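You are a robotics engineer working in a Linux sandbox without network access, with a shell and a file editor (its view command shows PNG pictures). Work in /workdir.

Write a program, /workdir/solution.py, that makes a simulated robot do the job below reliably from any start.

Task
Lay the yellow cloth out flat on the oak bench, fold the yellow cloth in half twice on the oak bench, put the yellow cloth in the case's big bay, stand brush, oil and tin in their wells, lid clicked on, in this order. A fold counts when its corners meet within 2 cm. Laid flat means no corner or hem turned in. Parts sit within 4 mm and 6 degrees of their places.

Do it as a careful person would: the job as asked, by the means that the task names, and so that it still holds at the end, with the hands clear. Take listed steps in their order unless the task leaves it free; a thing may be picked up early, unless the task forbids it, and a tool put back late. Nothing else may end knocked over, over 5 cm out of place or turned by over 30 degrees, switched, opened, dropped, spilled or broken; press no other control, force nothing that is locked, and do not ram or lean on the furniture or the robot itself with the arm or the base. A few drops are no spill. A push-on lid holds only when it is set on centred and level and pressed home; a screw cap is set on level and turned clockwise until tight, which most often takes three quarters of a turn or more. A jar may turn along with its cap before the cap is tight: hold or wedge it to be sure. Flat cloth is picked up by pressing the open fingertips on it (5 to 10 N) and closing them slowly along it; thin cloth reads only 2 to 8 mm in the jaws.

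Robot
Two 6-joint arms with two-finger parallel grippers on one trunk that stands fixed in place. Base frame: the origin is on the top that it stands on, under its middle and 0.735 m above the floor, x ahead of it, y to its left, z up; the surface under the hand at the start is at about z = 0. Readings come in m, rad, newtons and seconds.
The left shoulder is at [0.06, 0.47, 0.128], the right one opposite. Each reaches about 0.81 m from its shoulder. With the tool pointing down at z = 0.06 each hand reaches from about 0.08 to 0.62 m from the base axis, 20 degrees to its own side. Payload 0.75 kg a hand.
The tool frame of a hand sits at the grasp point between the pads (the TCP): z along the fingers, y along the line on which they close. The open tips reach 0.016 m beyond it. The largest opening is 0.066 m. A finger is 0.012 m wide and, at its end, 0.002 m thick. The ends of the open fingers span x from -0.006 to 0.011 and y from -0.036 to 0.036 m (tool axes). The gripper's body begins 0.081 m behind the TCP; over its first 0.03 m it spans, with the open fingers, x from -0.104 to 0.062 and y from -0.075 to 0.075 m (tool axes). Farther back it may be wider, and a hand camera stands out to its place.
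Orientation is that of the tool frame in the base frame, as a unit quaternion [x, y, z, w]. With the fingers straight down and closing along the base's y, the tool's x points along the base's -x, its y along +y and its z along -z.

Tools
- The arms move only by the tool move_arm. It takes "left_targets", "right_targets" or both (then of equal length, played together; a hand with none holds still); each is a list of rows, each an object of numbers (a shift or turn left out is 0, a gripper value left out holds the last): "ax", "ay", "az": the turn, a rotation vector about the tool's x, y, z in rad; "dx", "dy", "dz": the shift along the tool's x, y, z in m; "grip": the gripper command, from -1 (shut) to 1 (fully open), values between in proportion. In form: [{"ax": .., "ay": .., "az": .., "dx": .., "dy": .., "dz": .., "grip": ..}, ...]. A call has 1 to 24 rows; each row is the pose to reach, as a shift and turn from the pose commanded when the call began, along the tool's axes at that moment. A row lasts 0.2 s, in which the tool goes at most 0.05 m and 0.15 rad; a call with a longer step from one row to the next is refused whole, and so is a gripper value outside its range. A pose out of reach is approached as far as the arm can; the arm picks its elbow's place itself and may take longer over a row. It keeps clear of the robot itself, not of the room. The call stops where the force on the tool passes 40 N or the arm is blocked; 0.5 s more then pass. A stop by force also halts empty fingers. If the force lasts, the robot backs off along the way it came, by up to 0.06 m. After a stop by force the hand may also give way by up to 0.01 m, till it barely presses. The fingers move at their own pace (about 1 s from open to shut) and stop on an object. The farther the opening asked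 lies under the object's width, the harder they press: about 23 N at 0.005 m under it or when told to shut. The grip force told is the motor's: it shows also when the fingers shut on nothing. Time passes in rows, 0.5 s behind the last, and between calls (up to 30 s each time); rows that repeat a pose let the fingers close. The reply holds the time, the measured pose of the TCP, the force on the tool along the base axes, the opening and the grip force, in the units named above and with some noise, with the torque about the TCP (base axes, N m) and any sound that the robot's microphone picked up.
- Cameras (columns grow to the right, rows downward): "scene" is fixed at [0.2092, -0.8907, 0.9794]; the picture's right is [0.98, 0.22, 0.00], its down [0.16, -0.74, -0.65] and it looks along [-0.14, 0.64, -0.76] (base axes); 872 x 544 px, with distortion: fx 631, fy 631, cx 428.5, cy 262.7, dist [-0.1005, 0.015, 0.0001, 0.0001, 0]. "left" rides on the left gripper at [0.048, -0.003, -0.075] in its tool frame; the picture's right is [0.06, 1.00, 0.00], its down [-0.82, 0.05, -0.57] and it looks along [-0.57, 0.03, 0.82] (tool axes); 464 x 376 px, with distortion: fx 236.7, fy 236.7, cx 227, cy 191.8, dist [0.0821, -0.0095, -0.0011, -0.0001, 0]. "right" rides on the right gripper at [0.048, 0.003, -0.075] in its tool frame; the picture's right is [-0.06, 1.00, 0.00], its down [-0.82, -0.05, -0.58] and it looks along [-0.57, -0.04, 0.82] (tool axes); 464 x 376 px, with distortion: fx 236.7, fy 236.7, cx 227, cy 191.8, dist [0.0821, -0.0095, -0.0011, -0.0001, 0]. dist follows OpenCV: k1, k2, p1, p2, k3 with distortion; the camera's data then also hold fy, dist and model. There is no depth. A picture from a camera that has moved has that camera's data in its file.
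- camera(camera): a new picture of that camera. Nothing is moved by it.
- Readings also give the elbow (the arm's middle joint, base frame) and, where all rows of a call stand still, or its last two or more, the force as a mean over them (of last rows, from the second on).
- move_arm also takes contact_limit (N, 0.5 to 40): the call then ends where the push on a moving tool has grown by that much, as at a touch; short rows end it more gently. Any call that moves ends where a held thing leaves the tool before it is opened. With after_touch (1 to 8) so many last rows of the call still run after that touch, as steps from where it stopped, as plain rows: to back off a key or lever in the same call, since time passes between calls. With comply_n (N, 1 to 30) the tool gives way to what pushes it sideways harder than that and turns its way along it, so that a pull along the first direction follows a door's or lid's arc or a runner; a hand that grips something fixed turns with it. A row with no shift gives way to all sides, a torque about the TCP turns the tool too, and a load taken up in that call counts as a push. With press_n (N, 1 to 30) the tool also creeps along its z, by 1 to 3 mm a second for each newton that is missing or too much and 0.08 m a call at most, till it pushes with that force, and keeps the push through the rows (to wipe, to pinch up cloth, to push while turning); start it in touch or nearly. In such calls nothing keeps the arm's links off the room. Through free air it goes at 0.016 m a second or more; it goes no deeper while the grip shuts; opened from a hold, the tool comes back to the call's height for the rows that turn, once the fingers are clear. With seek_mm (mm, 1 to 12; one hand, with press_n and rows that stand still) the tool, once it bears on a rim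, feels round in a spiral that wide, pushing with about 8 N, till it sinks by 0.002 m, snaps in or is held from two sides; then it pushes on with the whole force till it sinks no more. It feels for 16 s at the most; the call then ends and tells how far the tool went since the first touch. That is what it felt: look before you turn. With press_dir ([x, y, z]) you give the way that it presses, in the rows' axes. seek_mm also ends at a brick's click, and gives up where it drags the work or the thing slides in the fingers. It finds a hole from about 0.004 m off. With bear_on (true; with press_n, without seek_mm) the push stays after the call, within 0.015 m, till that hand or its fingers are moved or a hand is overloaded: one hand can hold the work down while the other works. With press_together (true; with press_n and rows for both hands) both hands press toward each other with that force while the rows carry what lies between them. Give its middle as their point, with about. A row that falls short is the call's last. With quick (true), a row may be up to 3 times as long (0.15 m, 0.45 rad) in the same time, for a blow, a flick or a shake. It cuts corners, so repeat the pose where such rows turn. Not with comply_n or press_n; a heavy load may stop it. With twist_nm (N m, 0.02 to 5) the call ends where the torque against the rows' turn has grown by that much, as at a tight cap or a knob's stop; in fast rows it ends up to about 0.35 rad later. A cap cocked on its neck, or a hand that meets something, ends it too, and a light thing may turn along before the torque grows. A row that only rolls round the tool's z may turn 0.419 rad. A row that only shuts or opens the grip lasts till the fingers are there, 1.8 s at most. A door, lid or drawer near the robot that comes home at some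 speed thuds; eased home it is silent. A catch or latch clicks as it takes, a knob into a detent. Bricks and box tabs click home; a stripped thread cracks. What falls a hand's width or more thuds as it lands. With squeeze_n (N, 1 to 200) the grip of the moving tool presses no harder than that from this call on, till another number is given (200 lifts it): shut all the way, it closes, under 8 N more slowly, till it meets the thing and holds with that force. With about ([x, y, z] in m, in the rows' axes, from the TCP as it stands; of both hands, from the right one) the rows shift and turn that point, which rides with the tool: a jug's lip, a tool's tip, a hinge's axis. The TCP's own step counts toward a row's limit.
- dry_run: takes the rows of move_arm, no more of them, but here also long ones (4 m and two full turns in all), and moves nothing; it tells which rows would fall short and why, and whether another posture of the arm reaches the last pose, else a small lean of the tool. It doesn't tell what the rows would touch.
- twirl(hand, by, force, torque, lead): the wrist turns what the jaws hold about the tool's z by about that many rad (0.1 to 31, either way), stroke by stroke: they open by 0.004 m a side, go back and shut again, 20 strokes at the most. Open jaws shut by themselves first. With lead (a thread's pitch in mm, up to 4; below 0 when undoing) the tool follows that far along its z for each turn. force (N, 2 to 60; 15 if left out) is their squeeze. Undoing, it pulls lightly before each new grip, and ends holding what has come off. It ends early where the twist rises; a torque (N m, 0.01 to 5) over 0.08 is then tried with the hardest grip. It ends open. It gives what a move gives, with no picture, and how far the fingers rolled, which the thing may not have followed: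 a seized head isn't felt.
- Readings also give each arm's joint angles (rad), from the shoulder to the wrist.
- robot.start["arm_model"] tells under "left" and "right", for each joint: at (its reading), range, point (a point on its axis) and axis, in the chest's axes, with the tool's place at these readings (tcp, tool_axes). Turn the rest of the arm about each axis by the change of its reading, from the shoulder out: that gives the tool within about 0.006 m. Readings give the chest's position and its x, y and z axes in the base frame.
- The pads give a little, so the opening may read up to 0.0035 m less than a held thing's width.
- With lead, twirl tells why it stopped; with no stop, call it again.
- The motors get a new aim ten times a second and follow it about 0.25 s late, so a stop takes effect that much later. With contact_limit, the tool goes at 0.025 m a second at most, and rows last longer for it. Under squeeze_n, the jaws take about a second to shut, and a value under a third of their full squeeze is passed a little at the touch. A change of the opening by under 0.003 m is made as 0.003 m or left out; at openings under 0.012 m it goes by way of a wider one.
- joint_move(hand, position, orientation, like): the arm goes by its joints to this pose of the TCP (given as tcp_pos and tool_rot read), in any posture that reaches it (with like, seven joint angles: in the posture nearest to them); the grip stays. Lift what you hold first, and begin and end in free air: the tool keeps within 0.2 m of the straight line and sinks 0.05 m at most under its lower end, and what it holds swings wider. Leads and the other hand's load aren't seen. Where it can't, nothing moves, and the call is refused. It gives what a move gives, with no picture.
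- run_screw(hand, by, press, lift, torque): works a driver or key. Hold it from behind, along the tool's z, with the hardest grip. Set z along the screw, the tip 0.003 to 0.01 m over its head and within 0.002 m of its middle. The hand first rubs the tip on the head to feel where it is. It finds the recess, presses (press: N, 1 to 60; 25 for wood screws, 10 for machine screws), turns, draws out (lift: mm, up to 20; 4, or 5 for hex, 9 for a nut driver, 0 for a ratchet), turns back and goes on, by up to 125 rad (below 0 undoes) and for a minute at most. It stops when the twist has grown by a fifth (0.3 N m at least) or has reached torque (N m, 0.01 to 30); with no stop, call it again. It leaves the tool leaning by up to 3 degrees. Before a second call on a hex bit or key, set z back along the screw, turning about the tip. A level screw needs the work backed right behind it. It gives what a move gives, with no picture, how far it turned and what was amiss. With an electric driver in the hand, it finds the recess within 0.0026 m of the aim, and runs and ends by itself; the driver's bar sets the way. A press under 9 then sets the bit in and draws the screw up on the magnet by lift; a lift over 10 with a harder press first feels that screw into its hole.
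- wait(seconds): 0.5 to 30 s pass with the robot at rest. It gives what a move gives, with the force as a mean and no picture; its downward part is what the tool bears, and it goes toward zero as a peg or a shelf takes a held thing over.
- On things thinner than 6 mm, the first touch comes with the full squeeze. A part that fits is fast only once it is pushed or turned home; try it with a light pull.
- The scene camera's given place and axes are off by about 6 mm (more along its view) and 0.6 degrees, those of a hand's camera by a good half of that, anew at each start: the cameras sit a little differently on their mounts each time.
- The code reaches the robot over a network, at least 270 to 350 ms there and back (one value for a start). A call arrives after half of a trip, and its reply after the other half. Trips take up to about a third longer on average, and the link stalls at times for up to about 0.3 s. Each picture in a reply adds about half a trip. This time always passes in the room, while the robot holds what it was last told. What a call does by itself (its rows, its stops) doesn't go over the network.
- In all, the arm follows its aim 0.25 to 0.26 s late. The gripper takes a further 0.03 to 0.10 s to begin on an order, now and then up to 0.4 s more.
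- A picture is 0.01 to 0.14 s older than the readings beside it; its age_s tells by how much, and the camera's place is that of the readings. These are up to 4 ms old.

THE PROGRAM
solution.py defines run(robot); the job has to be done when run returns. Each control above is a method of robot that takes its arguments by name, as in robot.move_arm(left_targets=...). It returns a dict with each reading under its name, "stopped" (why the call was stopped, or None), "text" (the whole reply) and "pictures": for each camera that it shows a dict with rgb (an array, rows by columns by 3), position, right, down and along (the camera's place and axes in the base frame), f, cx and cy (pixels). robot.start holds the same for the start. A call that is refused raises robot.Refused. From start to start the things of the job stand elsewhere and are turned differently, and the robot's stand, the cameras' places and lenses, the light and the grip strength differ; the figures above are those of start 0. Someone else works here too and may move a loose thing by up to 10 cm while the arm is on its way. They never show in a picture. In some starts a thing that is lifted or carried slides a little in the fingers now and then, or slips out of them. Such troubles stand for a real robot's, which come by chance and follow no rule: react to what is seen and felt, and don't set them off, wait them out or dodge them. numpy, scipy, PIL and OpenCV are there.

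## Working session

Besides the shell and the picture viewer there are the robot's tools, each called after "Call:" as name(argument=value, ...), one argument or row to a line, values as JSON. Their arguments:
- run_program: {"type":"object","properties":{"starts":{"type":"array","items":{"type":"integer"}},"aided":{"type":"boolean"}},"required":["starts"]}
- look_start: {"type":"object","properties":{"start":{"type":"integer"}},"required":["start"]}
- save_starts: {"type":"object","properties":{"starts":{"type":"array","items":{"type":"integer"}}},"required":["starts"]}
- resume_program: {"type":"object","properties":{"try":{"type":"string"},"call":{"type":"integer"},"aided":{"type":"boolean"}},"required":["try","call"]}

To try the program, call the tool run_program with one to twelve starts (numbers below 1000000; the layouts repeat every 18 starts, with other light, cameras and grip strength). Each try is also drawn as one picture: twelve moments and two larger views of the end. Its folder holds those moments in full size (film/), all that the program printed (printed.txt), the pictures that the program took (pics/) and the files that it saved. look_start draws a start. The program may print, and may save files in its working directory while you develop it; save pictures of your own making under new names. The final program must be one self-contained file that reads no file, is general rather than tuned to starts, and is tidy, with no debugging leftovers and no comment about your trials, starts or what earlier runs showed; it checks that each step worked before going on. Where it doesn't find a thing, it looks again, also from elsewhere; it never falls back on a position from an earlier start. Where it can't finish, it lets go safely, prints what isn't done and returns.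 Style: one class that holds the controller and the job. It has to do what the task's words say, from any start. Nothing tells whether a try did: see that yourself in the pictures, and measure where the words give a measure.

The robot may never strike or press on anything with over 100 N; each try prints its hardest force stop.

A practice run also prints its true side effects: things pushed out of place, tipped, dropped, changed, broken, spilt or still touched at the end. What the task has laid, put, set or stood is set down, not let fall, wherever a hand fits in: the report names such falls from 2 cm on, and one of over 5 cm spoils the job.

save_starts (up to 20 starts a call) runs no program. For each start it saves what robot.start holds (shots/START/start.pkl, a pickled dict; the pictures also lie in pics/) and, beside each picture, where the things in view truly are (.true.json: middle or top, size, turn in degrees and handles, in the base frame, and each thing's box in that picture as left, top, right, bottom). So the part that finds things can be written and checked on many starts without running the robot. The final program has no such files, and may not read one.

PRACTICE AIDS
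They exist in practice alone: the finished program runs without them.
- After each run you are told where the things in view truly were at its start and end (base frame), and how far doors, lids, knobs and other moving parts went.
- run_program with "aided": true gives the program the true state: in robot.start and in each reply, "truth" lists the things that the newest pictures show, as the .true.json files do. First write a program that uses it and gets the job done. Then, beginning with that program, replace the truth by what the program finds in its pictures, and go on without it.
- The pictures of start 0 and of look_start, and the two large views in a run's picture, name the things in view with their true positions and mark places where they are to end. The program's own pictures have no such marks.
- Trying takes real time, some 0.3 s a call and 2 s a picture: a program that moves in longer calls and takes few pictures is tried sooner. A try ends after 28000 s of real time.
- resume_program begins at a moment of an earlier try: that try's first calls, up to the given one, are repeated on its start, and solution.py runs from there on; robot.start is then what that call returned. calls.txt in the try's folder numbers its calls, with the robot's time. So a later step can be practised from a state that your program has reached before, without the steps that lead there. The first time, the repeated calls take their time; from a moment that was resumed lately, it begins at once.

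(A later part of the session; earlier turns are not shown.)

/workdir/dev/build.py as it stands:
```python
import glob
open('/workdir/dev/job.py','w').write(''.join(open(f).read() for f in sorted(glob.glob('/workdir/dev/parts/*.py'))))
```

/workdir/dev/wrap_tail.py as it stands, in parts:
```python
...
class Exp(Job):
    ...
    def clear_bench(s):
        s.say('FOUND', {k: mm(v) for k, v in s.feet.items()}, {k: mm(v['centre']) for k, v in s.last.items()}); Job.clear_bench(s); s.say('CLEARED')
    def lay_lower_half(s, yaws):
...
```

```bash
cd /workdir/dev; cat t26.py; cat fake.py
```

```text
import sys; sys.path.insert(0,'/workdir/dev'); sys.path.insert(0,'/workdir')
from fake import *
import solution
os.chdir('/workdir/tmp')
E=solution.Exp
E.calibrate_on=lambda s,h,L:[s.aim(h,*x) for x in L]

E.ck=lambda s,t='':0
E.find=lambda s,*n:s.feet.update({k:np.array([.3+.05*i,.45,0]) for i,k in enumerate(n)})
E.pack=lambda s,n:0
E.follow_case=lambda s,*a:True
E.sight_tip=lambda s,h,b:b.point
B=lambda x0,x1,y0,y1:[[x1,y1],[x0,y1],[x0,y0],[x1,y0]]
FAR=B(.185,.495,-.122,.19); NEAR=B(.13,.44,-.122,.19); dy=float(sys.argv[2]) if len(sys.argv)>2 else 0
ST=B(.18,.336,-.114+dy,.198+dy); PK=B(.18,.338,-.114+dy,.044+dy); P2=B(.2,.358,-.085,.073)
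S=lambda *L:[(*x,.157)[:4] for x in L]
ONE=[(None,None,0),(None,FAR,3),(None,FAR,2),(None,FAR,1),(None,NEAR,0),(None,NEAR,0),(0,NEAR,1),(0,NEAR,-1),(1,B(.18,.336,-.07,.24),-1),(1,ST,-1),(2,PK,-1),(2,P2,-1)]
BY=B(.21,.365,-.365,-.21)
steps=iter(S(*ONE,(2,P2,-1,.18),(2,P2,-1),(2,BY,-1),(None,None,0),(0,NEAR,-1),(1,ST,-1),(2,PK,-1),*[(2,P2,-1)]*9))
cur=[None]; real=E.survey_cloth; mp=E.map_cloth
def sv(s,*a):
    cur[0]=next(steps); s.reading['clock']=s.robot.r['clock']=100; return real(s,*a)
def mc(s,*a):
    cl=mp(s,*a); c=cur[0][1]
    if c is not None and cl is not None:
        c=np.array(c); cl.outline=resample(c); cl.area=np.prod(np.ptp(c,axis=0)); cl.middle=cl.outline.mean(0); cl.unseen*=0
    return cl
E.survey_cloth=sv; E.map_cloth=mc
def fb(s,cl):
    c=cur[0][1]
    if c is None: return None
    c=np.array(c); return SimpleNamespace(corners=c,tips=c,sides=np.ones(4)*cur[0][3],bulge=0.,blunt=(np.arange(4)==cur[0][2])*.024,points=np.zeros(4))
E.fit_box=fb
E.count_folds=lambda s,c,b:cur[0][0]
E.corner_ahead=lambda s,v,side:np.array([.33,.035+side*.153])
solution.run(Fake(int(sys.argv[1]) if len(sys.argv)>1 else 7))
"""kinematic stand-in robot, to catch plain errors before a run"""
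import sys; sys.path.insert(0,'/workdir/dev')
from hooks import *
class Fake:
    class Refused(Exception): pass
    def __init__(s,k):
        s.start=pickle.load(open(f'/workdir/shots/{k}/start.pkl','rb')); s.r={k:v for k,v in s.start.items() if k not in('pictures','arm_model')}
        import json,glob
        s.start['truth']=s.r['truth']=json.load(open(glob.glob(f'/workdir/shots/{k}/pics/*scene*.true.json')[0]))
        T=s.r['truth']; s.start['truth']=s.r['truth']=T if isinstance(T,list) else T['things']
        s.r['text']=''; s.r['stopped']=None
    def move_arm(s,**k):
        for h in HANDS:
            rows=k.get(h+'_targets')
            if not rows: continue
            assert len(rows)<=24
            r=rows[-1]; R=Rotation.from_quat(s.r[h+'_tool_rot']).as_matrix()
            s.r[h+'_tcp_pos']=np.array(s.r[h+'_tcp_pos'])+R@[r['dx'],r['dy'],r['dz']]
            s.r[h+'_tool_rot']=Rotation.from_matrix(R@turn([r['ax'],r['ay'],r['az']])).as_quat()
            if 'grip' in r: s.r[h+'_opening']=max(.002,(r['grip']+1)/2*OPEN)
        s.r['clock']+=.2*len(k.get('left_targets') or k['right_targets'])+.8
        return dict(s.r)
    def joint_move(s,**k): return dict(s.r)
    def wait(s,**k): return dict(s.r)
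    def camera(s,camera): return dict(pictures={camera:s.start['pictures'][camera]},text='',stopped=None)
    def dry_run(s,**k): return dict(text='',stopped=None)
```

```bash
cd /workdir/dev; sed -i "s/mm(v\['centre'\]) for k, v in s.last.items()/mm(v.get('centre', v.get('middle', [0, 0, 0]))) for k, v in s.last.items()/" wrap_tail.py; cat ed.py; sed -n 1,560p job.py
```

```text
def sub(p,pairs):
    p='/workdir/dev/parts/'+p; s=open(p).read()
    for a,b in pairs:
        assert s.count(a)==1,(p,a,s.count(a))
        s=s.replace(a,b)
    open(p,'w').write(s)
def between(p,start,end,new):
    p='/workdir/dev/parts/'+p; s=open(p).read(); i=s.index(start); j=s.index(end,i) if end else len(s)
    open(p,'w').write(s[:i]+new+s[j:])
H,MO,CA,SEE,DO,FO,TS,TD,WK='00_head.py','10_motion.py','20_calib.py','30_cloth_see.py','40_cloth_do.py','45_fold.py','50_things_see.py','60_things_do.py','90_work.py'
"""Lay out and fold the cloth, then pack cloth, brush, oil and tin into the care case.

The joint readings are off by some degrees, so the program first calibrates both arms and all
cameras on the case. From then on every pose is the true pose of the middle between the fingertips.
"""
from itertools import combinations, product
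from types import SimpleNamespace

import cv2
import numpy as np
from scipy.ndimage import gaussian_filter1d, map_coordinates, minimum_filter1d
from scipy.optimize import least_squares
from scipy.spatial.transform import Rotation

HANDS = ("left", "right")
UP = np.array([0.0, 0.0, 1.0])

# The robot.
TIP = np.array([0.003, 0.0, 0.016])  # middle between the fingertips, tool frame
OPEN = 0.066
FINGERS_DOWN = np.diag([-1.0, 1.0, -1.0])
VIEW_ANGLE = 0.38  # between the fingers' direction and the camera's best line of sight
ELBOW_LIMIT = 0.555  # the bench stands in a corner: an elbow's y stays under this
# Balls (x, y, z, radius; from the fingertips, tool axes) that enclose a gripper.
GRIPPER = np.array([[0, 0, -0.014, 0.018], [0.047, 0, -0.098, 0.018], [-0.085, 0, -0.125, 0.034], [-0.04, 0, -0.135, 0.025],
                    [0, 0, -0.16, 0.04], [0, 0, -0.215, 0.045]]
                   + [[0, side * y, z, radius] for side in (1, -1) for y, z, radius in
                      ((0.022, -0.04, 0.026), (0.03, -0.075, 0.027), (0.052, -0.108, 0.028), (0.018, -0.112, 0.033))])
MAST_RADIUS = 0.05  # the trunk's mast stands on the origin
SHOULDERS = {"left": np.array([0.06, 0.47]), "right": np.array([0.06, -0.47])}
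# Spread of an arm's errors: joint offsets, base shift, turn and shift of the camera on its mount.
ARM_SPREAD = np.r_[np.radians([2, 1, 1, 3, 2, 2]), [0.005] * 3, [0.007] * 3, [0.004] * 3]
SCENE_SPREAD = np.r_[[0.012] * 3, [0.008] * 3]

# The bench.
BACK_WALL = 0.61
BENCH_MIDDLE, BENCH_HALF = np.array([0.19, 0.03]), np.array([0.35, 0.57])  # of the part where things may stand
# Where (x, y, yaw) the left hand looks for the things from; the right one's places are mirrored.
LOOKOUTS = ((0.25, 0.25, -1.6), (0.25, 0.2, 1.6), (0.3, 0.35, 0.8), (0.25, 0.1, 0.8), (0.35, 0.4, -2.8), (0.15, 0.25, -2.8),
            (0.25, 0.2, -2.0), (0.3, 0.35, 0.4), (0.35, 0.15, -0.8))
STORE_SPOTS = [np.array(spot) for spot in product(np.arange(0.28, 0.49, 0.025), (0.4, 0.45, 0.5))]
RELAY_SPOTS = ((0.22, -0.02), (0.3, 0.0), (0.2, 0.06), (0.3, 0.05))  # which both hands reach

# The case in its own frame: x points from the wells to the big bay.
CASE_HALF = (0.158, 0.114)
CASE_WALL, CASE_RIM, CASE_FLOOR, CASE_BLOCK = 0.004, 0.031, 0.004, 0.020
BAY_MIDDLE, BAY_HALF = np.array([0.047, 0.0, CASE_FLOOR]), np.array([0.107, 0.11])
WELLS = {"brush": (-0.1115, -0.068, 0.022), "oil": (-0.1115, -0.005, 0.016), "tin": (-0.1115, 0.065, 0.027)}

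# The things: radius, height, and the height and width at which the fingertips take them. They are known by their level rims:
# height, radius, the arc that shows (rad, to both sides of the camera) and the tone inside. `base` shows when they are held.
THINGS = {"tin": SimpleNamespace(radius=0.026, height=0.025, hold=0.017, width=0.052,
                                 rims=((0.025, 0.0244, 0.1, 1.45, "wax"), (0.025, 0.0244, 1.7, 3.05, "wax")),
                                 base=((0.0, 0.026, 0.05, 0.9, "bright"),)),
          "lid": SimpleNamespace(radius=0.0285, height=0.012, hold=0.004, width=0.057,
                                 rims=((0.012, 0.0281, 0.1, 1.45, "blue"), (0.012, 0.0281, 1.7, 3.05, "blue")),
                                 base=((0.012, 0.0281, 0.05, 1.0, "blue"),)),
          "oil": SimpleNamespace(radius=0.015, height=0.080, hold=0.035, width=0.030,
                                 rims=((0.08, 0.009, 1.3, 3.05, "grey"), (0.05, 0.0147, 1.2, 1.9, "amber")),
                                 base=((0.0, 0.015, 0.05, 0.9, "yellow"),)),
          "brush": SimpleNamespace(radius=0.021, height=0.064, hold=0.04, width=0.027,
                                   rims=((0.0157, 0.021, 0.05, 0.6, "wood"), (0.0157, 0.021, 0.6, 1.1, "wood"),
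                                         (0.0, 0.0208, 0.05, 1.0, "bristle")),
                                   base=((0.0157, 0.021, 0.05, 0.9, "bright"),))}
LID_SEAT = 0.016  # of the lid's lower rim over the tin's foot, once it has clicked

# The cloth.
LAYER, PRESSED_LAYER = 0.002, 0.00115  # its thickness
NEARLY_OPEN, SMOOTH = 0.088, 0.0932  # the area that it covers with a corner turned in, and without a wrinkle
ROUNDS = 14  # of spreading, in one attempt at the cloth
PATIENCE = 2400  # s; until then, folds that are out of square are done over
CLOTH_SPOT = np.array([0.29, 0.04])  # the middle of the bench, where both hands reach
PACKET_SPOT = np.array([0.285, -0.005])  # where it lies folded in front of the bay
MAP_RANGE = ((-0.1, 0.63), (-0.42, 0.48))  # of the bench, mapped at 1 mm
# Hand positions (x, z) that lay hanging cloth down toward the robot and away from it; the hem is dragged straight first.
LAY_NEAR = ((0.55, 0.335), (0.52, 0.3), (0.39, 0.25), (0.31, 0.19), (0.225, 0.09), (0.18, 0.03), (0.165, 0.012))
LAY_FAR = ((0.11, 0.335), (0.125, 0.3), (0.25, 0.252), (0.32, 0.19), (0.405, 0.09), (0.45, 0.025), (0.475, 0.011))
CORNER_SPOTS = (-0.008, 0.006, 0.02)  # where a released corner is pressed flat, outward of the pinch
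# Where one hand pins the cloth, and the way of the fingertip that strokes a corner flat: along one hem, and in from it.
HEM_STROKE = ((-0.23, 0.03), (-0.062, 0.022), (-0.03, 0.02), (-0.008, 0.007), (0.012, -0.003))
CROSS_STROKE = ((-0.125, 0.125), (-0.055, 0.055), (-0.03, 0.03), (-0.008, 0.008), (0.005, -0.005))
SMOOTH_ROLL = 0.035  # jaws that smooth the cloth lean by this much, so that the pinning finger bears harder
PINS = ((0.2, 0.0), (0.45, 0.0), (0.45, 1.3), (0.45, -1.3), (0.7, 1.3), (0.7, -1.3))  # leans and yaws of the pinning hand
# The first fold: where the hands turn back, how far apart they are, and how far behind the corners beneath they end.
TURNING_POINT, FOLD_SPAN, FIRST_INSET = np.array([0.145, 0.045]), 0.278, 0.023
# Hand positions (x from the turning point, z, share of the turn to look) that lay the lower half down.
LOWER_HALF = ((0.37, 0.34, 0.0), (0.32, 0.3, 0.0), (0.25, 0.27, 0.0), (0.18, 0.25, 0.3), (0.09, 0.205, 0.7),
              (0.0, 0.15, 1.0), (0.035, 0.14, 1.0))
SECOND_INSET = np.array([0.029, 0.026])  # of the second fold's pinch from the corner beneath, along the strip and across it
# The second fold: how far the carried corners are from their goal, how high, the share of the jaws' turn, their lean and splay.
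FOLD_ARC = ((0.139, 0.12, 0.5, 0.2, 0.55), (0.139, 0.12, 0.6, -0.45, 0.55), (0.094, 0.11, 0.9, -0.35, 0.4),
            (0.062, 0.09, 1.0, -0.15, 0.15), (0.034, 0.062, 1.0, 0.0, 0.0), (0.006, 0.036, 1.0, 0.0, 0.0),
            (0.0, 0.017, 1.0, 0.0, 0.0))
# How the jaws let go of turned-over corners: outward of the pinch, height and opening.
UNROLL = ((0.002, 0.02, 0.012), (0.006, 0.026, 0.03), (0.008, 0.032, 0.05), (0.008, 0.032, 0.05), (0.0, 0.05, 0.05), (0.0, 0.08, 0.044))


def turn(vector):
    """Rotation matrix of a rotation vector."""
    return cv2.Rodrigues(np.asarray(vector, float))[0]


def turn_of(matrix):
    """Rotation vector of a rotation matrix."""
    return Rotation.from_matrix(matrix).as_rotvec()


def about_y(angle):
    c, s = np.cos(angle), np.sin(angle)
    return np.array([[c, 0, s], [0, 1, 0], [-s, 0, c]])


def about_z(angle):
    c, s = np.cos(angle), np.sin(angle)
    return np.array([[c, -s, 0], [s, c, 0], [0, 0, 1]])


def unit(vector):
    vector = np.asarray(vector, float)
    return vector / (np.linalg.norm(vector, axis=-1, keepdims=True) + 1e-12)


def norm(vector):
    return np.linalg.norm(vector, axis=-1)


def heading(vector):
    return float(np.arctan2(vector[1], vector[0]))


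def along(angle):
    return np.array([np.cos(angle), np.sin(angle)])


def wrap(angle):
    return (angle + np.pi) % (2 * np.pi) - np.pi


def at(xy, z):
    return np.array([xy[0], xy[1], z], float)


def hand_down(yaw, lean=(0.0, 0.0)):
    """Fingers down and closing across `yaw`, which the camera faces; `lean` tips them that way (rad)."""
    return turn([lean[1], -lean[0], 0.0]) @ about_z(yaw) @ FINGERS_DOWN


def hand_viewing(tip, target, yaw):
    """A hand at `tip` whose camera has `target` in the clear part of its picture, short of the fingers."""
    way = np.asarray(target) - tip
    aside = VIEW_ANGLE - np.arctan2(0.048, norm(way) + 0.091)
    return hand_down(yaw, unit(way[:2]) * np.arctan2(norm(way[:2]), -way[2])) @ about_y(aside)


def project(view, points):
    """Pixels at which a view shows points of the base frame."""
    local = (np.asarray(points, float) - view.pos) @ view.rot
    depth = np.maximum(local[..., 2], 1e-3)
    x, y = local[..., 0] / depth, local[..., 1] / depth
    r2 = np.minimum(x * x + y * y, 3.0)
    k1, k2, p1, p2, k3 = view.dist
    radial = 1 + r2 * (k1 + r2 * (k2 + r2 * k3))
    u = x * radial + 2 * p1 * x * y + p2 * (r2 + 2 * x * x)
    v = y * radial + 2 * p2 * x * y + p1 * (r2 + 2 * y * y)
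    return np.stack([view.lens[0, 0] * u + view.lens[0, 2], view.lens[1, 1] * v + view.lens[1, 2]], -1)


def on_plane(view, pixels, z):
    """Points at height z that a view shows at these pixels."""
    flat = cv2.undistortPoints(np.asarray(pixels, float).reshape(-1, 1, 2), view.lens, view.dist).reshape(-1, 2)
    rays = np.c_[flat, np.ones(len(flat))] @ view.rot.T
    return view.pos + rays * ((z - view.pos[2]) / np.minimum(rays[:, 2], -1e-3))[:, None]


def sample(image, pixels, outside=0.0):
    return map_coordinates(image, [pixels[..., 1], pixels[..., 0]], order=1, cval=outside, output=np.float32)


def in_picture(view, pixels, margin=3):
    height, width = view.rgb.shape[:2]
    return ((pixels > margin) & (pixels < [width - 1 - margin, height - 1 - margin])).all(-1)


def grid(x_range, y_range, step, z):
    """Points of a level plane as an array [ix, iy, 3]."""
    x, y = np.meshgrid(np.arange(*x_range, step), np.arange(*y_range, step), indexing="ij")
    return np.stack([x, y, np.full_like(x, z)], -1)


def around(point, reach, step):
    """Level points in a square round a point."""
    span = (-reach, reach + step / 2)
    return point + grid(span, span, step, 0.0).reshape(-1, 3)


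def ramp(values, zero, one):
    return np.clip((values - zero) / (one - zero), 0, 1)


def disc(radius):
    return cv2.getStructuringElement(cv2.MORPH_ELLIPSE, (2 * radius + 1, 2 * radius + 1))


def edge_line(start, end, outward, count):
    """Points along a straight edge, its direction there, and the way to its outer side."""
    points = np.linspace(start, end, count)
    return np.stack([points, np.tile(unit(np.subtract(end, start)), (count, 1)), np.tile(outward, (count, 1))])


def edge_ring(middle, radius, count):
    """The same for a level circle."""
    angles = np.linspace(0, 2 * np.pi, count, endpoint=False)
    outward = np.c_[np.cos(angles), np.sin(angles), np.zeros(count)]
    return np.stack([middle + radius * outward, np.cross(UP, outward), outward])


def find_edges(view, edges, image, reach, least, gate=None):
    """Where `image` rises most toward the outer side of each model edge point, within `reach` pixels.

    Returns which points were found, their pixels and the edge normals in the picture.
    """
    points, tangents, outward = edges
    pixels = project(view, points)
    ways = unit(project(view, points + 1e-3 * tangents) - pixels)
    normals = np.c_[-ways[:, 1], ways[:, 0]]
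    normals *= np.sign(((project(view, points + 1e-3 * outward) - pixels) * normals).sum(1))[:, None]
    steps = np.arange(-reach, reach + 0.1, 0.5)
    across = normals[:, None]
    spots = pixels[:, None] + across * steps[:, None]
    rise = (sample(image, spots + across) - sample(image, spots - across)) * in_picture(view, spots)
    if gate is not None:
        rise *= gate(spots, across)
    rows, best = np.arange(len(points)), rise.argmax(1)
    inner = np.clip(best, 1, len(steps) - 2)
    before, peak, after = (rise[rows, inner + k] for k in (-1, 0, 1))
    shift = steps[inner] + 0.5 * np.clip(0.5 * (before - after) / np.minimum(before - 2 * peak + after, -1e-6), -1, 1)
    found = (best == inner) & (peak > least) & (before > 0) & (after > 0) & ((points - view.pos) @ view.rot[:, 2] > 0.02)
    return found, pixels + normals * shift[:, None], normals


def balls(tip, rotation):
    return tip + GRIPPER[:, :3] @ rotation.T


def hands_gap(one, another):
    """Clear distance between two grippers at these poses."""
    return (norm(balls(*one)[:, None] - balls(*another)) - GRIPPER[:, 3] - GRIPPER[:, 3:]).min()


def room_gap(tip, rotation):
    """Clear distance of a gripper from the mast, the shoulders and the wall behind the bench."""
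    middles = balls(tip, rotation)
    body = tip + rotation @ [-0.021, 0.0, -0.11]
    local = (np.array([at(shoulder, min(body[2], 0.19)) for shoulder in SHOULDERS.values()]) - body) @ rotation
    return min((np.minimum(norm(middles[:, :2]) - MAST_RADIUS, BACK_WALL - middles[:, 0]) - GRIPPER[:, 3]).min(),
               norm(np.maximum(np.abs(local) - [0.083, 0.075, 0.015], 0.0)).min() - 0.062)


def finger_points(tip, rotation, opening):
    """Points on the outer sides of the fingers."""
    outline = np.array([[x, side * (opening / 2 + y), z] for side in (1, -1) for x in (-0.006, 0.006)
                        for y, z in ((0.002, 0.0), (0.014, -0.011), (0.026, -0.021), (0.036, -0.03), (0.045, -0.038))])
    return tip + outline @ rotation.T


def other(hand):
    return HANDS[hand == "left"]


def map_points(cells):
    """Base-frame x, y of (row, column) cells of the bench's map."""
    return np.asarray(cells) * 0.001 + [MAP_RANGE[0][0], MAP_RANGE[1][0]]


def resample(outline, step=0.001):
    """A closed outline with evenly spaced points."""
    closed = np.vstack([outline, outline[:1]])
    run = np.r_[0, np.cumsum(norm(np.diff(closed, axis=0)))]
    even = np.arange(0, run[-1], step)
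    return np.c_[np.interp(even, run, closed[:, 0]), np.interp(even, run, closed[:, 1])]


def tip_angles(outline, reach):
    """Inner angle at each point of an anticlockwise outline, between the points `reach` steps before and after."""
    ahead, behind = np.roll(outline, -reach, 0) - outline, np.roll(outline, reach, 0) - outline
    return np.arctan2(cross(ahead, behind), (ahead * behind).sum(1)) % (2 * np.pi)


def cloth_tip(point, inward, layers=1, pointed=True, score=0.0, opening=0.042):
    """A place on the cloth's outline to pinch at, with the outer finger coming down `outside` beyond it."""
    return SimpleNamespace(point=point, inward=inward, layers=layers, pointed=pointed, score=score,
                           opening=opening, outside=0.01)


def cross(a, b):
    return a[..., 0] * b[..., 1] - a[..., 1] * b[..., 0]


class Job:
    """The controller and the job."""

    def __init__(self, robot):
        self.robot = robot
        self.reading = robot.start
        self.arms = {hand: self.describe_arm(hand) for hand in HANDS}
        self.errors = {"left": np.zeros(15), "right": np.zeros(15), "scene": np.zeros(6)}
        self.sightings = []
        self.wood = {}
        self.case = None
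        self.cloth = None
        self.feet = {}
        self.packed = []
        self.heap = None
        self.retry = False
        self.open_side = np.zeros(2)
        self.heard = ""
        self.missed = []
        self.chance = np.random.default_rng(0)
        self.last_round = SimpleNamespace(points=[], edge=False, area=0.0, tucked=False)
        self.floor = dict.fromkeys(HANDS, 0.0)

    # ------------------------------------------------------------------ kinematics

    def describe_arm(self, hand):
        """Link sizes, joint ranges, camera mount and command state of one arm."""
        model = self.robot.start["arm_model"][hand]
        points = np.array(model["point"])
        sense = np.sign(model["axis"][0][2])
        upper = points[3] - points[1]
        crank = np.arcsin(upper[:2] @ along(sense * model["at"][0]) / norm(upper)) - model["at"][1]
        zero = np.array([0, crank, -crank, 0, 0, 0])
        position, rotation = self.read_tool(hand)
        picture = self.robot.start["pictures"][hand]
        camera_axes = np.column_stack([picture["right"], picture["down"], picture["along"]])
        return SimpleNamespace(
            shoulder=points[1] + self.robot.start["chest position"],
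            links=(norm(upper), norm(points[5] - points[3]), norm(model["tcp"] - points[5])),
            signs=np.array([sense, 1, 1, sense, 1, sense]),
            zero=zero,
            limits=np.array(model["range"])[[0, 1, 3, 4, 5, 6]] + zero[:, None],
            mount=(rotation.T @ (picture["position"] - position), turn(turn_of(rotation.T @ camera_axes))),
            command=(position, rotation),
            drift=np.zeros(6),
            goal=None,
        )

    def read_tool(self, hand):
        rotation = Rotation.from_quat(self.reading[f"{hand}_tool_rot"]).as_matrix()
        return np.array(self.reading[f"{hand}_tcp_pos"]), rotation

    def forward(self, hand, angles):
        """TCP pose at these joint angles."""
        arm = self.arms[hand]
        waist = about_z(angles[0])
        upper, fore = waist @ about_y(angles[1]), waist @ about_y(angles[1] + angles[2])
        tool = fore @ about_z(angles[3]) @ about_y(angles[4]) @ about_z(angles[5])
        return arm.shoulder + np.column_stack([upper[:, 2], fore[:, 2], tool[:, 2]]) @ arm.links, tool

    def inverse(self, hand, position, rotation):
        """Joint angles for a TCP pose, elbow up and wrist unflipped."""
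        arm = self.arms[hand]
        upper, fore, tool = arm.links
        wrist = position - tool * rotation[:, 2] - arm.shoulder
        waist = heading(wrist)
        elbow = np.arccos(np.clip((wrist @ wrist - upper**2 - fore**2) / (2 * upper * fore), -1, 1))
        lift = np.arctan2(norm(wrist[:2]), wrist[2]) - np.arctan2(fore * np.sin(elbow), upper + fore * np.cos(elbow))
        rest = (about_z(waist) @ about_y(lift + elbow)).T @ rotation
        return np.array([waist, lift, elbow, np.arctan2(rest[1, 2], rest[0, 2]),
                         np.arccos(np.clip(rest[2, 2], -1, 1)), np.arctan2(rest[2, 1], -rest[2, 0])])

    def true_tool(self, hand, angles, errors):
        position, rotation = self.forward(hand, angles + errors[:6])
        return position + errors[6:9], rotation

    def pose(self, hand):
        """True pose of the fingertips."""
        position, rotation = self.true_tool(hand, self.inverse(hand, *self.read_tool(hand)), self.errors[hand])
        return position + rotation @ TIP, rotation

    def angles_for(self, hand, tip, rotation):
        """Joint readings at which the fingertips truly have this pose."""
        errors = self.errors[hand]
        return self.inverse(hand, tip - rotation @ TIP - errors[6:9], rotation) - errors[:6]

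    def slack(self, hand, tip, rotation):
        """How far (rad) this pose keeps the joints from their ends, the arm from a stretch, the elbow from the room."""
        arm = self.arms[hand]
        angles = self.angles_for(hand, tip, rotation)
        elbow = arm.shoulder[1] + arm.links[0] * np.sin(angles[0]) * np.sin(angles[1])
        return min((angles - arm.limits[:, 0]).min(), (arm.limits[:, 1] - angles).min(),
                   angles[2] - 0.3, angles[4] - 0.2, 1.7 - abs(angles[3]), (ELBOW_LIMIT - elbow) / arm.links[0] + 0.05)

    def reachable(self, hand, tip, rotation, margin=0.1):
        """This rotation, leant to or from the shoulder as far as the arm needs it to hold the fingertips there."""
        axis = np.cross(unit(at(np.asarray(tip)[:2] - SHOULDERS[hand], 0.0)), UP)
        best = (-np.inf, rotation)
        for lean, side in product(np.arange(0, 1.0, 0.05), (1, -1)):
            leant = turn(side * lean * axis) @ rotation
            best = max(best, (self.slack(hand, tip, leant), leant), key=lambda entry: entry[0])
            if best[0] > margin:
                break
        return best[1]

    def upright(self, hand, tip, yaw, lean=(0.0, 0.0)):
        """Fingers as nearly down as the arm can hold them there."""
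        return self.reachable(hand, tip, hand_down(yaw, lean))

    def opening(self, hand):
        return self.reading[f"{hand}_opening"]

    # ------------------------------------------------------------------ motion

    def call(self, control, **arguments):
        reply = getattr(self.robot, control)(**arguments)
        if "left_tcp_pos" in reply:
            self.reading = reply
            self.heard += reply["text"].partition("heard:")[2]
        return reply

    def between(self, hand, start, end, count):
        """`count` poses on the straight way from one pose to another; big turns follow the joints."""
        first, last = self.angles_for(hand, *start), self.angles_for(hand, *end)
        change = turn_of(start[1].T @ end[1])
        poses = []
        for share in np.arange(1, count + 1) / count:
            if abs(last[5] - first[5]) > 2.0 or norm(change) > 2.0:
                rotation = self.true_tool(hand, first + share * (last - first), self.errors[hand])[1]
            else:
                rotation = start[1] @ turn(share * change)
            poses.append((start[0] + share * (end[0] - start[0]), rotation))
        return poses

    def rows_needed(self, hand, start, end, step):
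        rotations = [start[1]] + [rotation for _, rotation in self.between(hand, start, end, 6)]
        sweep = 6 * max(norm(turn_of(a.T @ b)) for a, b in zip(rotations, rotations[1:]))
        return max(1, int(np.ceil(max(norm(end[0] - start[0]) / step, sweep / 0.125))))

    def command_for(self, hand, angles, before):
        """Pose to command so that the soft joints, coming from `before`, end at `angles`."""
        arm = self.arms[hand]
        arm.drift = np.clip(arm.drift + (angles - before) / 0.004, -1, 1)
        out = np.sin(angles[1])
        sag = np.array([0, 0.013 + 0.014 * out, 0.007, 0, 0, 0])
        friction = np.array([0.002, 0.011 + 0.007 * out, 0.005, 0.001, 0.002, 0.002])
        return self.forward(hand, angles - sag + friction * arm.drift)

    def move(self, ways, step=0.04, free=True, **options):
        """Take the hands together through waypoints: {hand: [(tip, rotation[, opening]), ...]}.

        `free` says that nothing holds the hands back (or along which axes): what they end off by is fed into the next move.
        Returns why the move stopped early, or None.
        """
        poses = {hand: [self.pose(hand)] for hand in ways}
        openings = {hand: [] for hand in ways}
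        for points in zip(*ways.values()):
            ends = {hand: (np.asarray(point[0], float), point[1]) for hand, point in zip(ways, points)}
            count = max(self.rows_needed(hand, poses[hand][-1], ends[hand], step) for hand in ways)
            for hand, point in zip(ways, points):
                poses[hand] += self.between(hand, poses[hand][-1], ends[hand], count)
                openings[hand] += [point[2] if len(point) > 2 else None] * count
        commands = {}
        for hand in ways:
            angles = [self.angles_for(hand, *pose) for pose in poses[hand]]
            commands[hand] = [(*self.command_for(hand, now, before), opening)
                              for before, now, opening in zip(angles, angles[1:], openings[hand])]
            self.arms[hand].goal = poses[hand][-1]
        stopped = self.send(commands, **options)
        if not stopped:
            for hand in ways:
                arm = self.arms[hand]
                off = (self.pose(hand)[0] - arm.goal[0]) * free
                if norm(off) < 0.03:
                    arm.command = (arm.command[0] + 0.7 * off, arm.command[1])
        return stopped

    def send(self, commands, **options):
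        """Play commanded TCP poses {hand: [(position, rotation, opening), ...]} as rows of move_arm."""
        rows = {hand: [] for hand in commands}
        last = {hand: self.arms[hand].command for hand in commands}
        for targets in zip(*commands.values()):
            changes = {hand: (target[0] - last[hand][0], turn_of(last[hand][1].T @ target[1]))
                       for hand, target in zip(commands, targets)}
            count = max(int(max(norm(shift) / 0.048, norm(spin) / 0.145)) + 1 for shift, spin in changes.values())
            for hand, target in zip(commands, targets):
                shift, spin = changes[hand]
                rows[hand] += [(last[hand][0] + shift * k / count, last[hand][1] @ turn(spin * k / count), target[2])
                               for k in range(1, count + 1)]
                last[hand] = target[:2]
        total = len(next(iter(rows.values())))
        size = int(np.ceil(total / np.ceil(total / 22)))
        for first in range(0, total, size):
            part = {hand: rows[hand][first:first + size] for hand in rows}
            reply = self.call("move_arm", **options,
                              **{f"{hand}_targets": [self.row(hand, *row) for row in part[hand]] for hand in part})
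            for hand in part:
                self.track_command(hand, part[hand], reply)
            if reply["stopped"] or "hand out of reach" in reply["text"]:
                return reply["stopped"] or "out of reach"
        return None

    def row(self, hand, position, rotation, opening):
        origin, axes = self.arms[hand].command
        values = np.r_[axes.T @ (position - origin), turn_of(axes.T @ rotation)]
        row = dict(zip(("dx", "dy", "dz", "ax", "ay", "az"), values.tolist()))
        if opening is not None:
            row["grip"] = float(np.clip(2 * opening / OPEN - 1, -1, 1))
        return row

    def track_command(self, hand, rows, reply):
        """Keep track of the commanded pose, which the readings do not tell."""
        arm = self.arms[hand]
        if f"{hand} hand out of reach" in reply["text"]:
            arm.command = self.read_tool(hand)
        elif reply["stopped"]:
            position, rotation = self.read_tool(hand)
            corners = [arm.command] + [row[:2] for row in rows]
            passed = [(a[0] + share * (b[0] - a[0]), a[1] @ turn(share * turn_of(a[1].T @ b[1])))
                      for a, b in zip(corners, corners[1:]) for share in np.linspace(0, 1, 9)]
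            nearest = min(passed, key=lambda pose: norm(pose[0] - position) + 0.1 * norm(turn_of(pose[1].T @ rotation)))
            arm.command = nearest if norm(nearest[0] - position) < 0.02 else (position, rotation)
        else:
            arm.command = rows[-1][:2]

    def go(self, hand, *points, **options):
        """One hand through waypoints."""
        return self.move({hand: list(points)}, **options)

    def route(self, hand, start, end, height):
        """Waypoints from one pose to another: up to `height`, round the shoulder, and down."""
        shoulder = SHOULDERS[hand]
        ways = [tip[:2] - shoulder for tip, _ in (start, end)]
        first, last = (np.array([norm(way), heading(way), max(tip[2], height)]) for way, (tip, _) in zip(ways, (start, end)))
        count = max(1, int(np.ceil(max(norm(ways[1] - ways[0]) / 0.12, abs(last[1] - first[1]) / 0.35))))
        points = []
        for (radius, angle, z), (_, turned) in zip(np.linspace(first, last, count + 1),
                                                   [start] + self.between(hand, start, end, count)):
            point = at(shoulder + radius * along(angle), z)
            points.append((point, self.reachable(hand, point, turned, 0.05)))
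        return points[int(start[0][2] > height - 0.005):len(points) - int(end[0][2] > height - 0.005)] + [end]

    def clearance(self, points, spare=None):
        """Least distance of points from the case, the heap of cloth and the things on the bench, but for `spare`.

        A fourth column makes the points balls of that radius.
        """
        points, radii = points[:, :3], points[:, 3:].sum(1)
        gaps = [np.maximum(norm(points[:, :2] - foot[:2]) - THINGS[name].radius, points[:, 2] - foot[2] - THINGS[name].height) - radii
                for name, foot in self.feet.items() if name != spare and (name, spare) != ("tin", "lid")]
        if self.case is not None:
            local = np.abs((points - at(self.case, 0.0)) @ about_z(self.case[2]))
            outside = (local[:, :2] - CASE_HALF).max(1)
            gaps.append(np.minimum(np.maximum(np.abs(outside + CASE_WALL / 2) - CASE_WALL / 2, points[:, 2] - CASE_RIM),
                                   np.maximum(outside, points[:, 2] - CASE_FLOOR)) - radii)
        if self.heap is not None:
            cells = (points[:, :2] - map_points((0, 0))) * 1000
            gaps.append(np.maximum(np.maximum(sample(self.heap, cells[:, ::-1], 1.0), points[:, 2] - 0.035) - radii, 0.002))
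        return min((gap.min() for gap in gaps), default=1.0)

    def things_gap(self, tip, rotation, opening, spare=None):
        """The clearance of a gripper."""
```

```bash
cd /workdir/dev; grep -n "on_plane" job.py; grep -n "behind" job.py | sed -n 1,30p; awk 'length>140{print FNR": "length}' job.py; grep -n "def clear_hands" -A32 job.py; grep -n "def work" -A60 job.py
```

```text
168:def on_plane(view, pixels, z):
84:# The first fold: where the hands turn back, how far apart they are, and how far behind the corners beneath they end.
251:    """Clear distance of a gripper from the mast, the shoulders and the wall behind the bench."""
285:    ahead, behind = np.roll(outline, -reach, 0) - outline, np.roll(outline, reach, 0) - outline
286:    return np.arctan2(cross(ahead, behind), (ahead * behind).sum(1)) % (2 * np.pi)
1001:            ahead, behind = (unit(outline[(k + step) % len(outline)] - outline[k]) for step in (28, -28))
1228:        """Let go of flaps that are to fall {hand: outward}, and press out the arches which the pinches leave behind them.
2018:        It is held a little beyond that place, so that one picture shows its base and, behind it, the rim that it is to meet.
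1247: 146
2118:    def clear_hands(self):
2119-        """Set down whatever the hands still hold, and take them out of the way."""
2120-        for hand in HANDS:
2121-            tip, rotation = self.pose(hand)
2122-            if self.reading[f"{hand}_grip_force"] > 5 and self.opening(hand) > 0.0005:
2123-                self.go(hand, (at(tip, min(tip[2], 0.07)), rotation), step=0.01, contact_limit=15)
2124-                self.descend(hand, 0.07)
2125-                self.let_go(hand)
2126-        self.park(*HANDS)
2127-
2128-    def work(self):
2129-        to_do = ["cloth", "brush", "oil", "tin", "lid"]
2130-        try:
2131-            self.calibrate()
2132-            self.find(*THINGS)
2133-            self.clear_bench()
2134-            self.pack_cloth()
2135-            to_do.remove("cloth")
2136-            for name in to_do[:]:
2137-                self.pack(name)
2138-                to_do.remove(name)
2139-        except Exception as trouble:
2140-            print(f"Stopped: {trouble}. Not packed: {', '.join(to_do)}.")
2141-        self.clear_hands()
2142-
2143-
2144-def run(robot):
2145-    Job(robot).work()
2128:    def work(self):
2129-        to_do = ["cloth", "brush", "oil", "tin", "lid"]
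2130-        try:
2131-            self.calibrate()
2132-            self.find(*THINGS)
2133-            self.clear_bench()
2134-            self.pack_cloth()
2135-            to_do.remove("cloth")
2136-            for name in to_do[:]:
2137-                self.pack(name)
2138-                to_do.remove(name)
2139-        except Exception as trouble:
2140-            print(f"Stopped: {trouble}. Not packed: {', '.join(to_do)}.")
2141-        self.clear_hands()
2142-
2143-
2144-def run(robot):
2145-    Job(robot).work()
```

```bash
cd /workdir/dev; python3 build.py; cat job.py wrap_tail.py > ../solution.py; time python3 t26.py 13 2>&1 | tail -20; tail -30 ../tmp/log.txt
```

```text
The cloth does not lie as it should; starting over with it.
The cloth does not lie as it should; starting over with it.
Stopped: . Not packed: cloth, brush, oil, tin, lid.
[471 t=103 rt=24] STATE seen 2 made 0 area 0.025 open 0.3 ([157, 157, 157, 157], 0.0, [0, 0, 0, 0], [0.0, 0.0, 0.0, 0.0])
[471 t=103 rt=24] FETCH [0. 0.]
[476 t=119 rt=24] pinch left [0.277 0.022] yaw -3.07 tilt 0.0 True 0.002
[484 t=107 rt=25] CLOTH survey [[206, 69, 1], [161, -26, 1], [299, -38, 1], [265, 174, 2]] 0.3 0.061
[484 t=107 rt=25] STATE seen 2 made 0 area 0.025 open 0.3 ([157, 157, 157, 157], 0.0, [0, 0, 0, 0], [0.0, 0.0, 0.0, 0.0])
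[484 t=107 rt=25] FETCH [0. 0.]
[489 t=122 rt=25] pinch left [0.287 0.096] yaw -3.22 tilt 0.0 True 0.002
[497 t=107 rt=26] CLOTH survey [[206, 69, 1], [161, -26, 1], [299, -38, 1], [265, 174, 2]] 0.3 0.061
[497 t=107 rt=26] STATE seen 2 made 0 area 0.025 open 0.3 ([157, 157, 157, 157], 0.0, [0, 0, 0, 0], [0.0, 0.0, 0.0, 0.0])
[497 t=107 rt=26] FETCH [0. 0.]
[501 t=117 rt=26] pinch left [0.259 0.081] yaw 0.23 tilt 0.0 True 0.002
[508 t=102 rt=26] CLOTH survey [[206, 69, 1], [161, -26, 1], [299, -38, 1], [265, 174, 2]] 0.3 0.061
[508 t=102 rt=26] STATE seen 2 made 0 area 0.025 open 0.3 ([157, 157, 157, 157], 0.0, [0, 0, 0, 0], [0.0, 0.0, 0.0, 0.0])
[508 t=102 rt=26] FETCH [0. 0.]
[513 t=117 rt=26] pinch left [0.283 0.071] yaw -3.19 tilt 0.0 True 0.002
Traceback (most recent call last):
  File "/workdir/solution.py", line 2216, in pack_cloth
    try: Job.pack_cloth(s)
         ~~~~~~~~~~~~~~^^^
  File "/workdir/solution.py", line 1705, in pack_cloth
    if self.lay_flat() and self.first_fold() and self.second_fold() and self.make_ready() and self.stow():
       ~~~~~~~~~~~~~^^
  File "/workdir/solution.py", line 1462, in lay_flat
    self.survey_cloth(CLOTH_SPOT)
    ~~~~~~~~~~~~~~~~~^^^^^^^^^^^^
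  File "/workdir/dev/t26.py", line 22, in sv
    cur[0]=next(steps); s.reading['clock']=s.robot.r['clock']=100; return real(s,*a)
           ~~~~^^^^^^^
StopIteration
[519 t=136 rt=26] END
real	0m26.841s
user	0m25.960s
sys	0m0.961s
```

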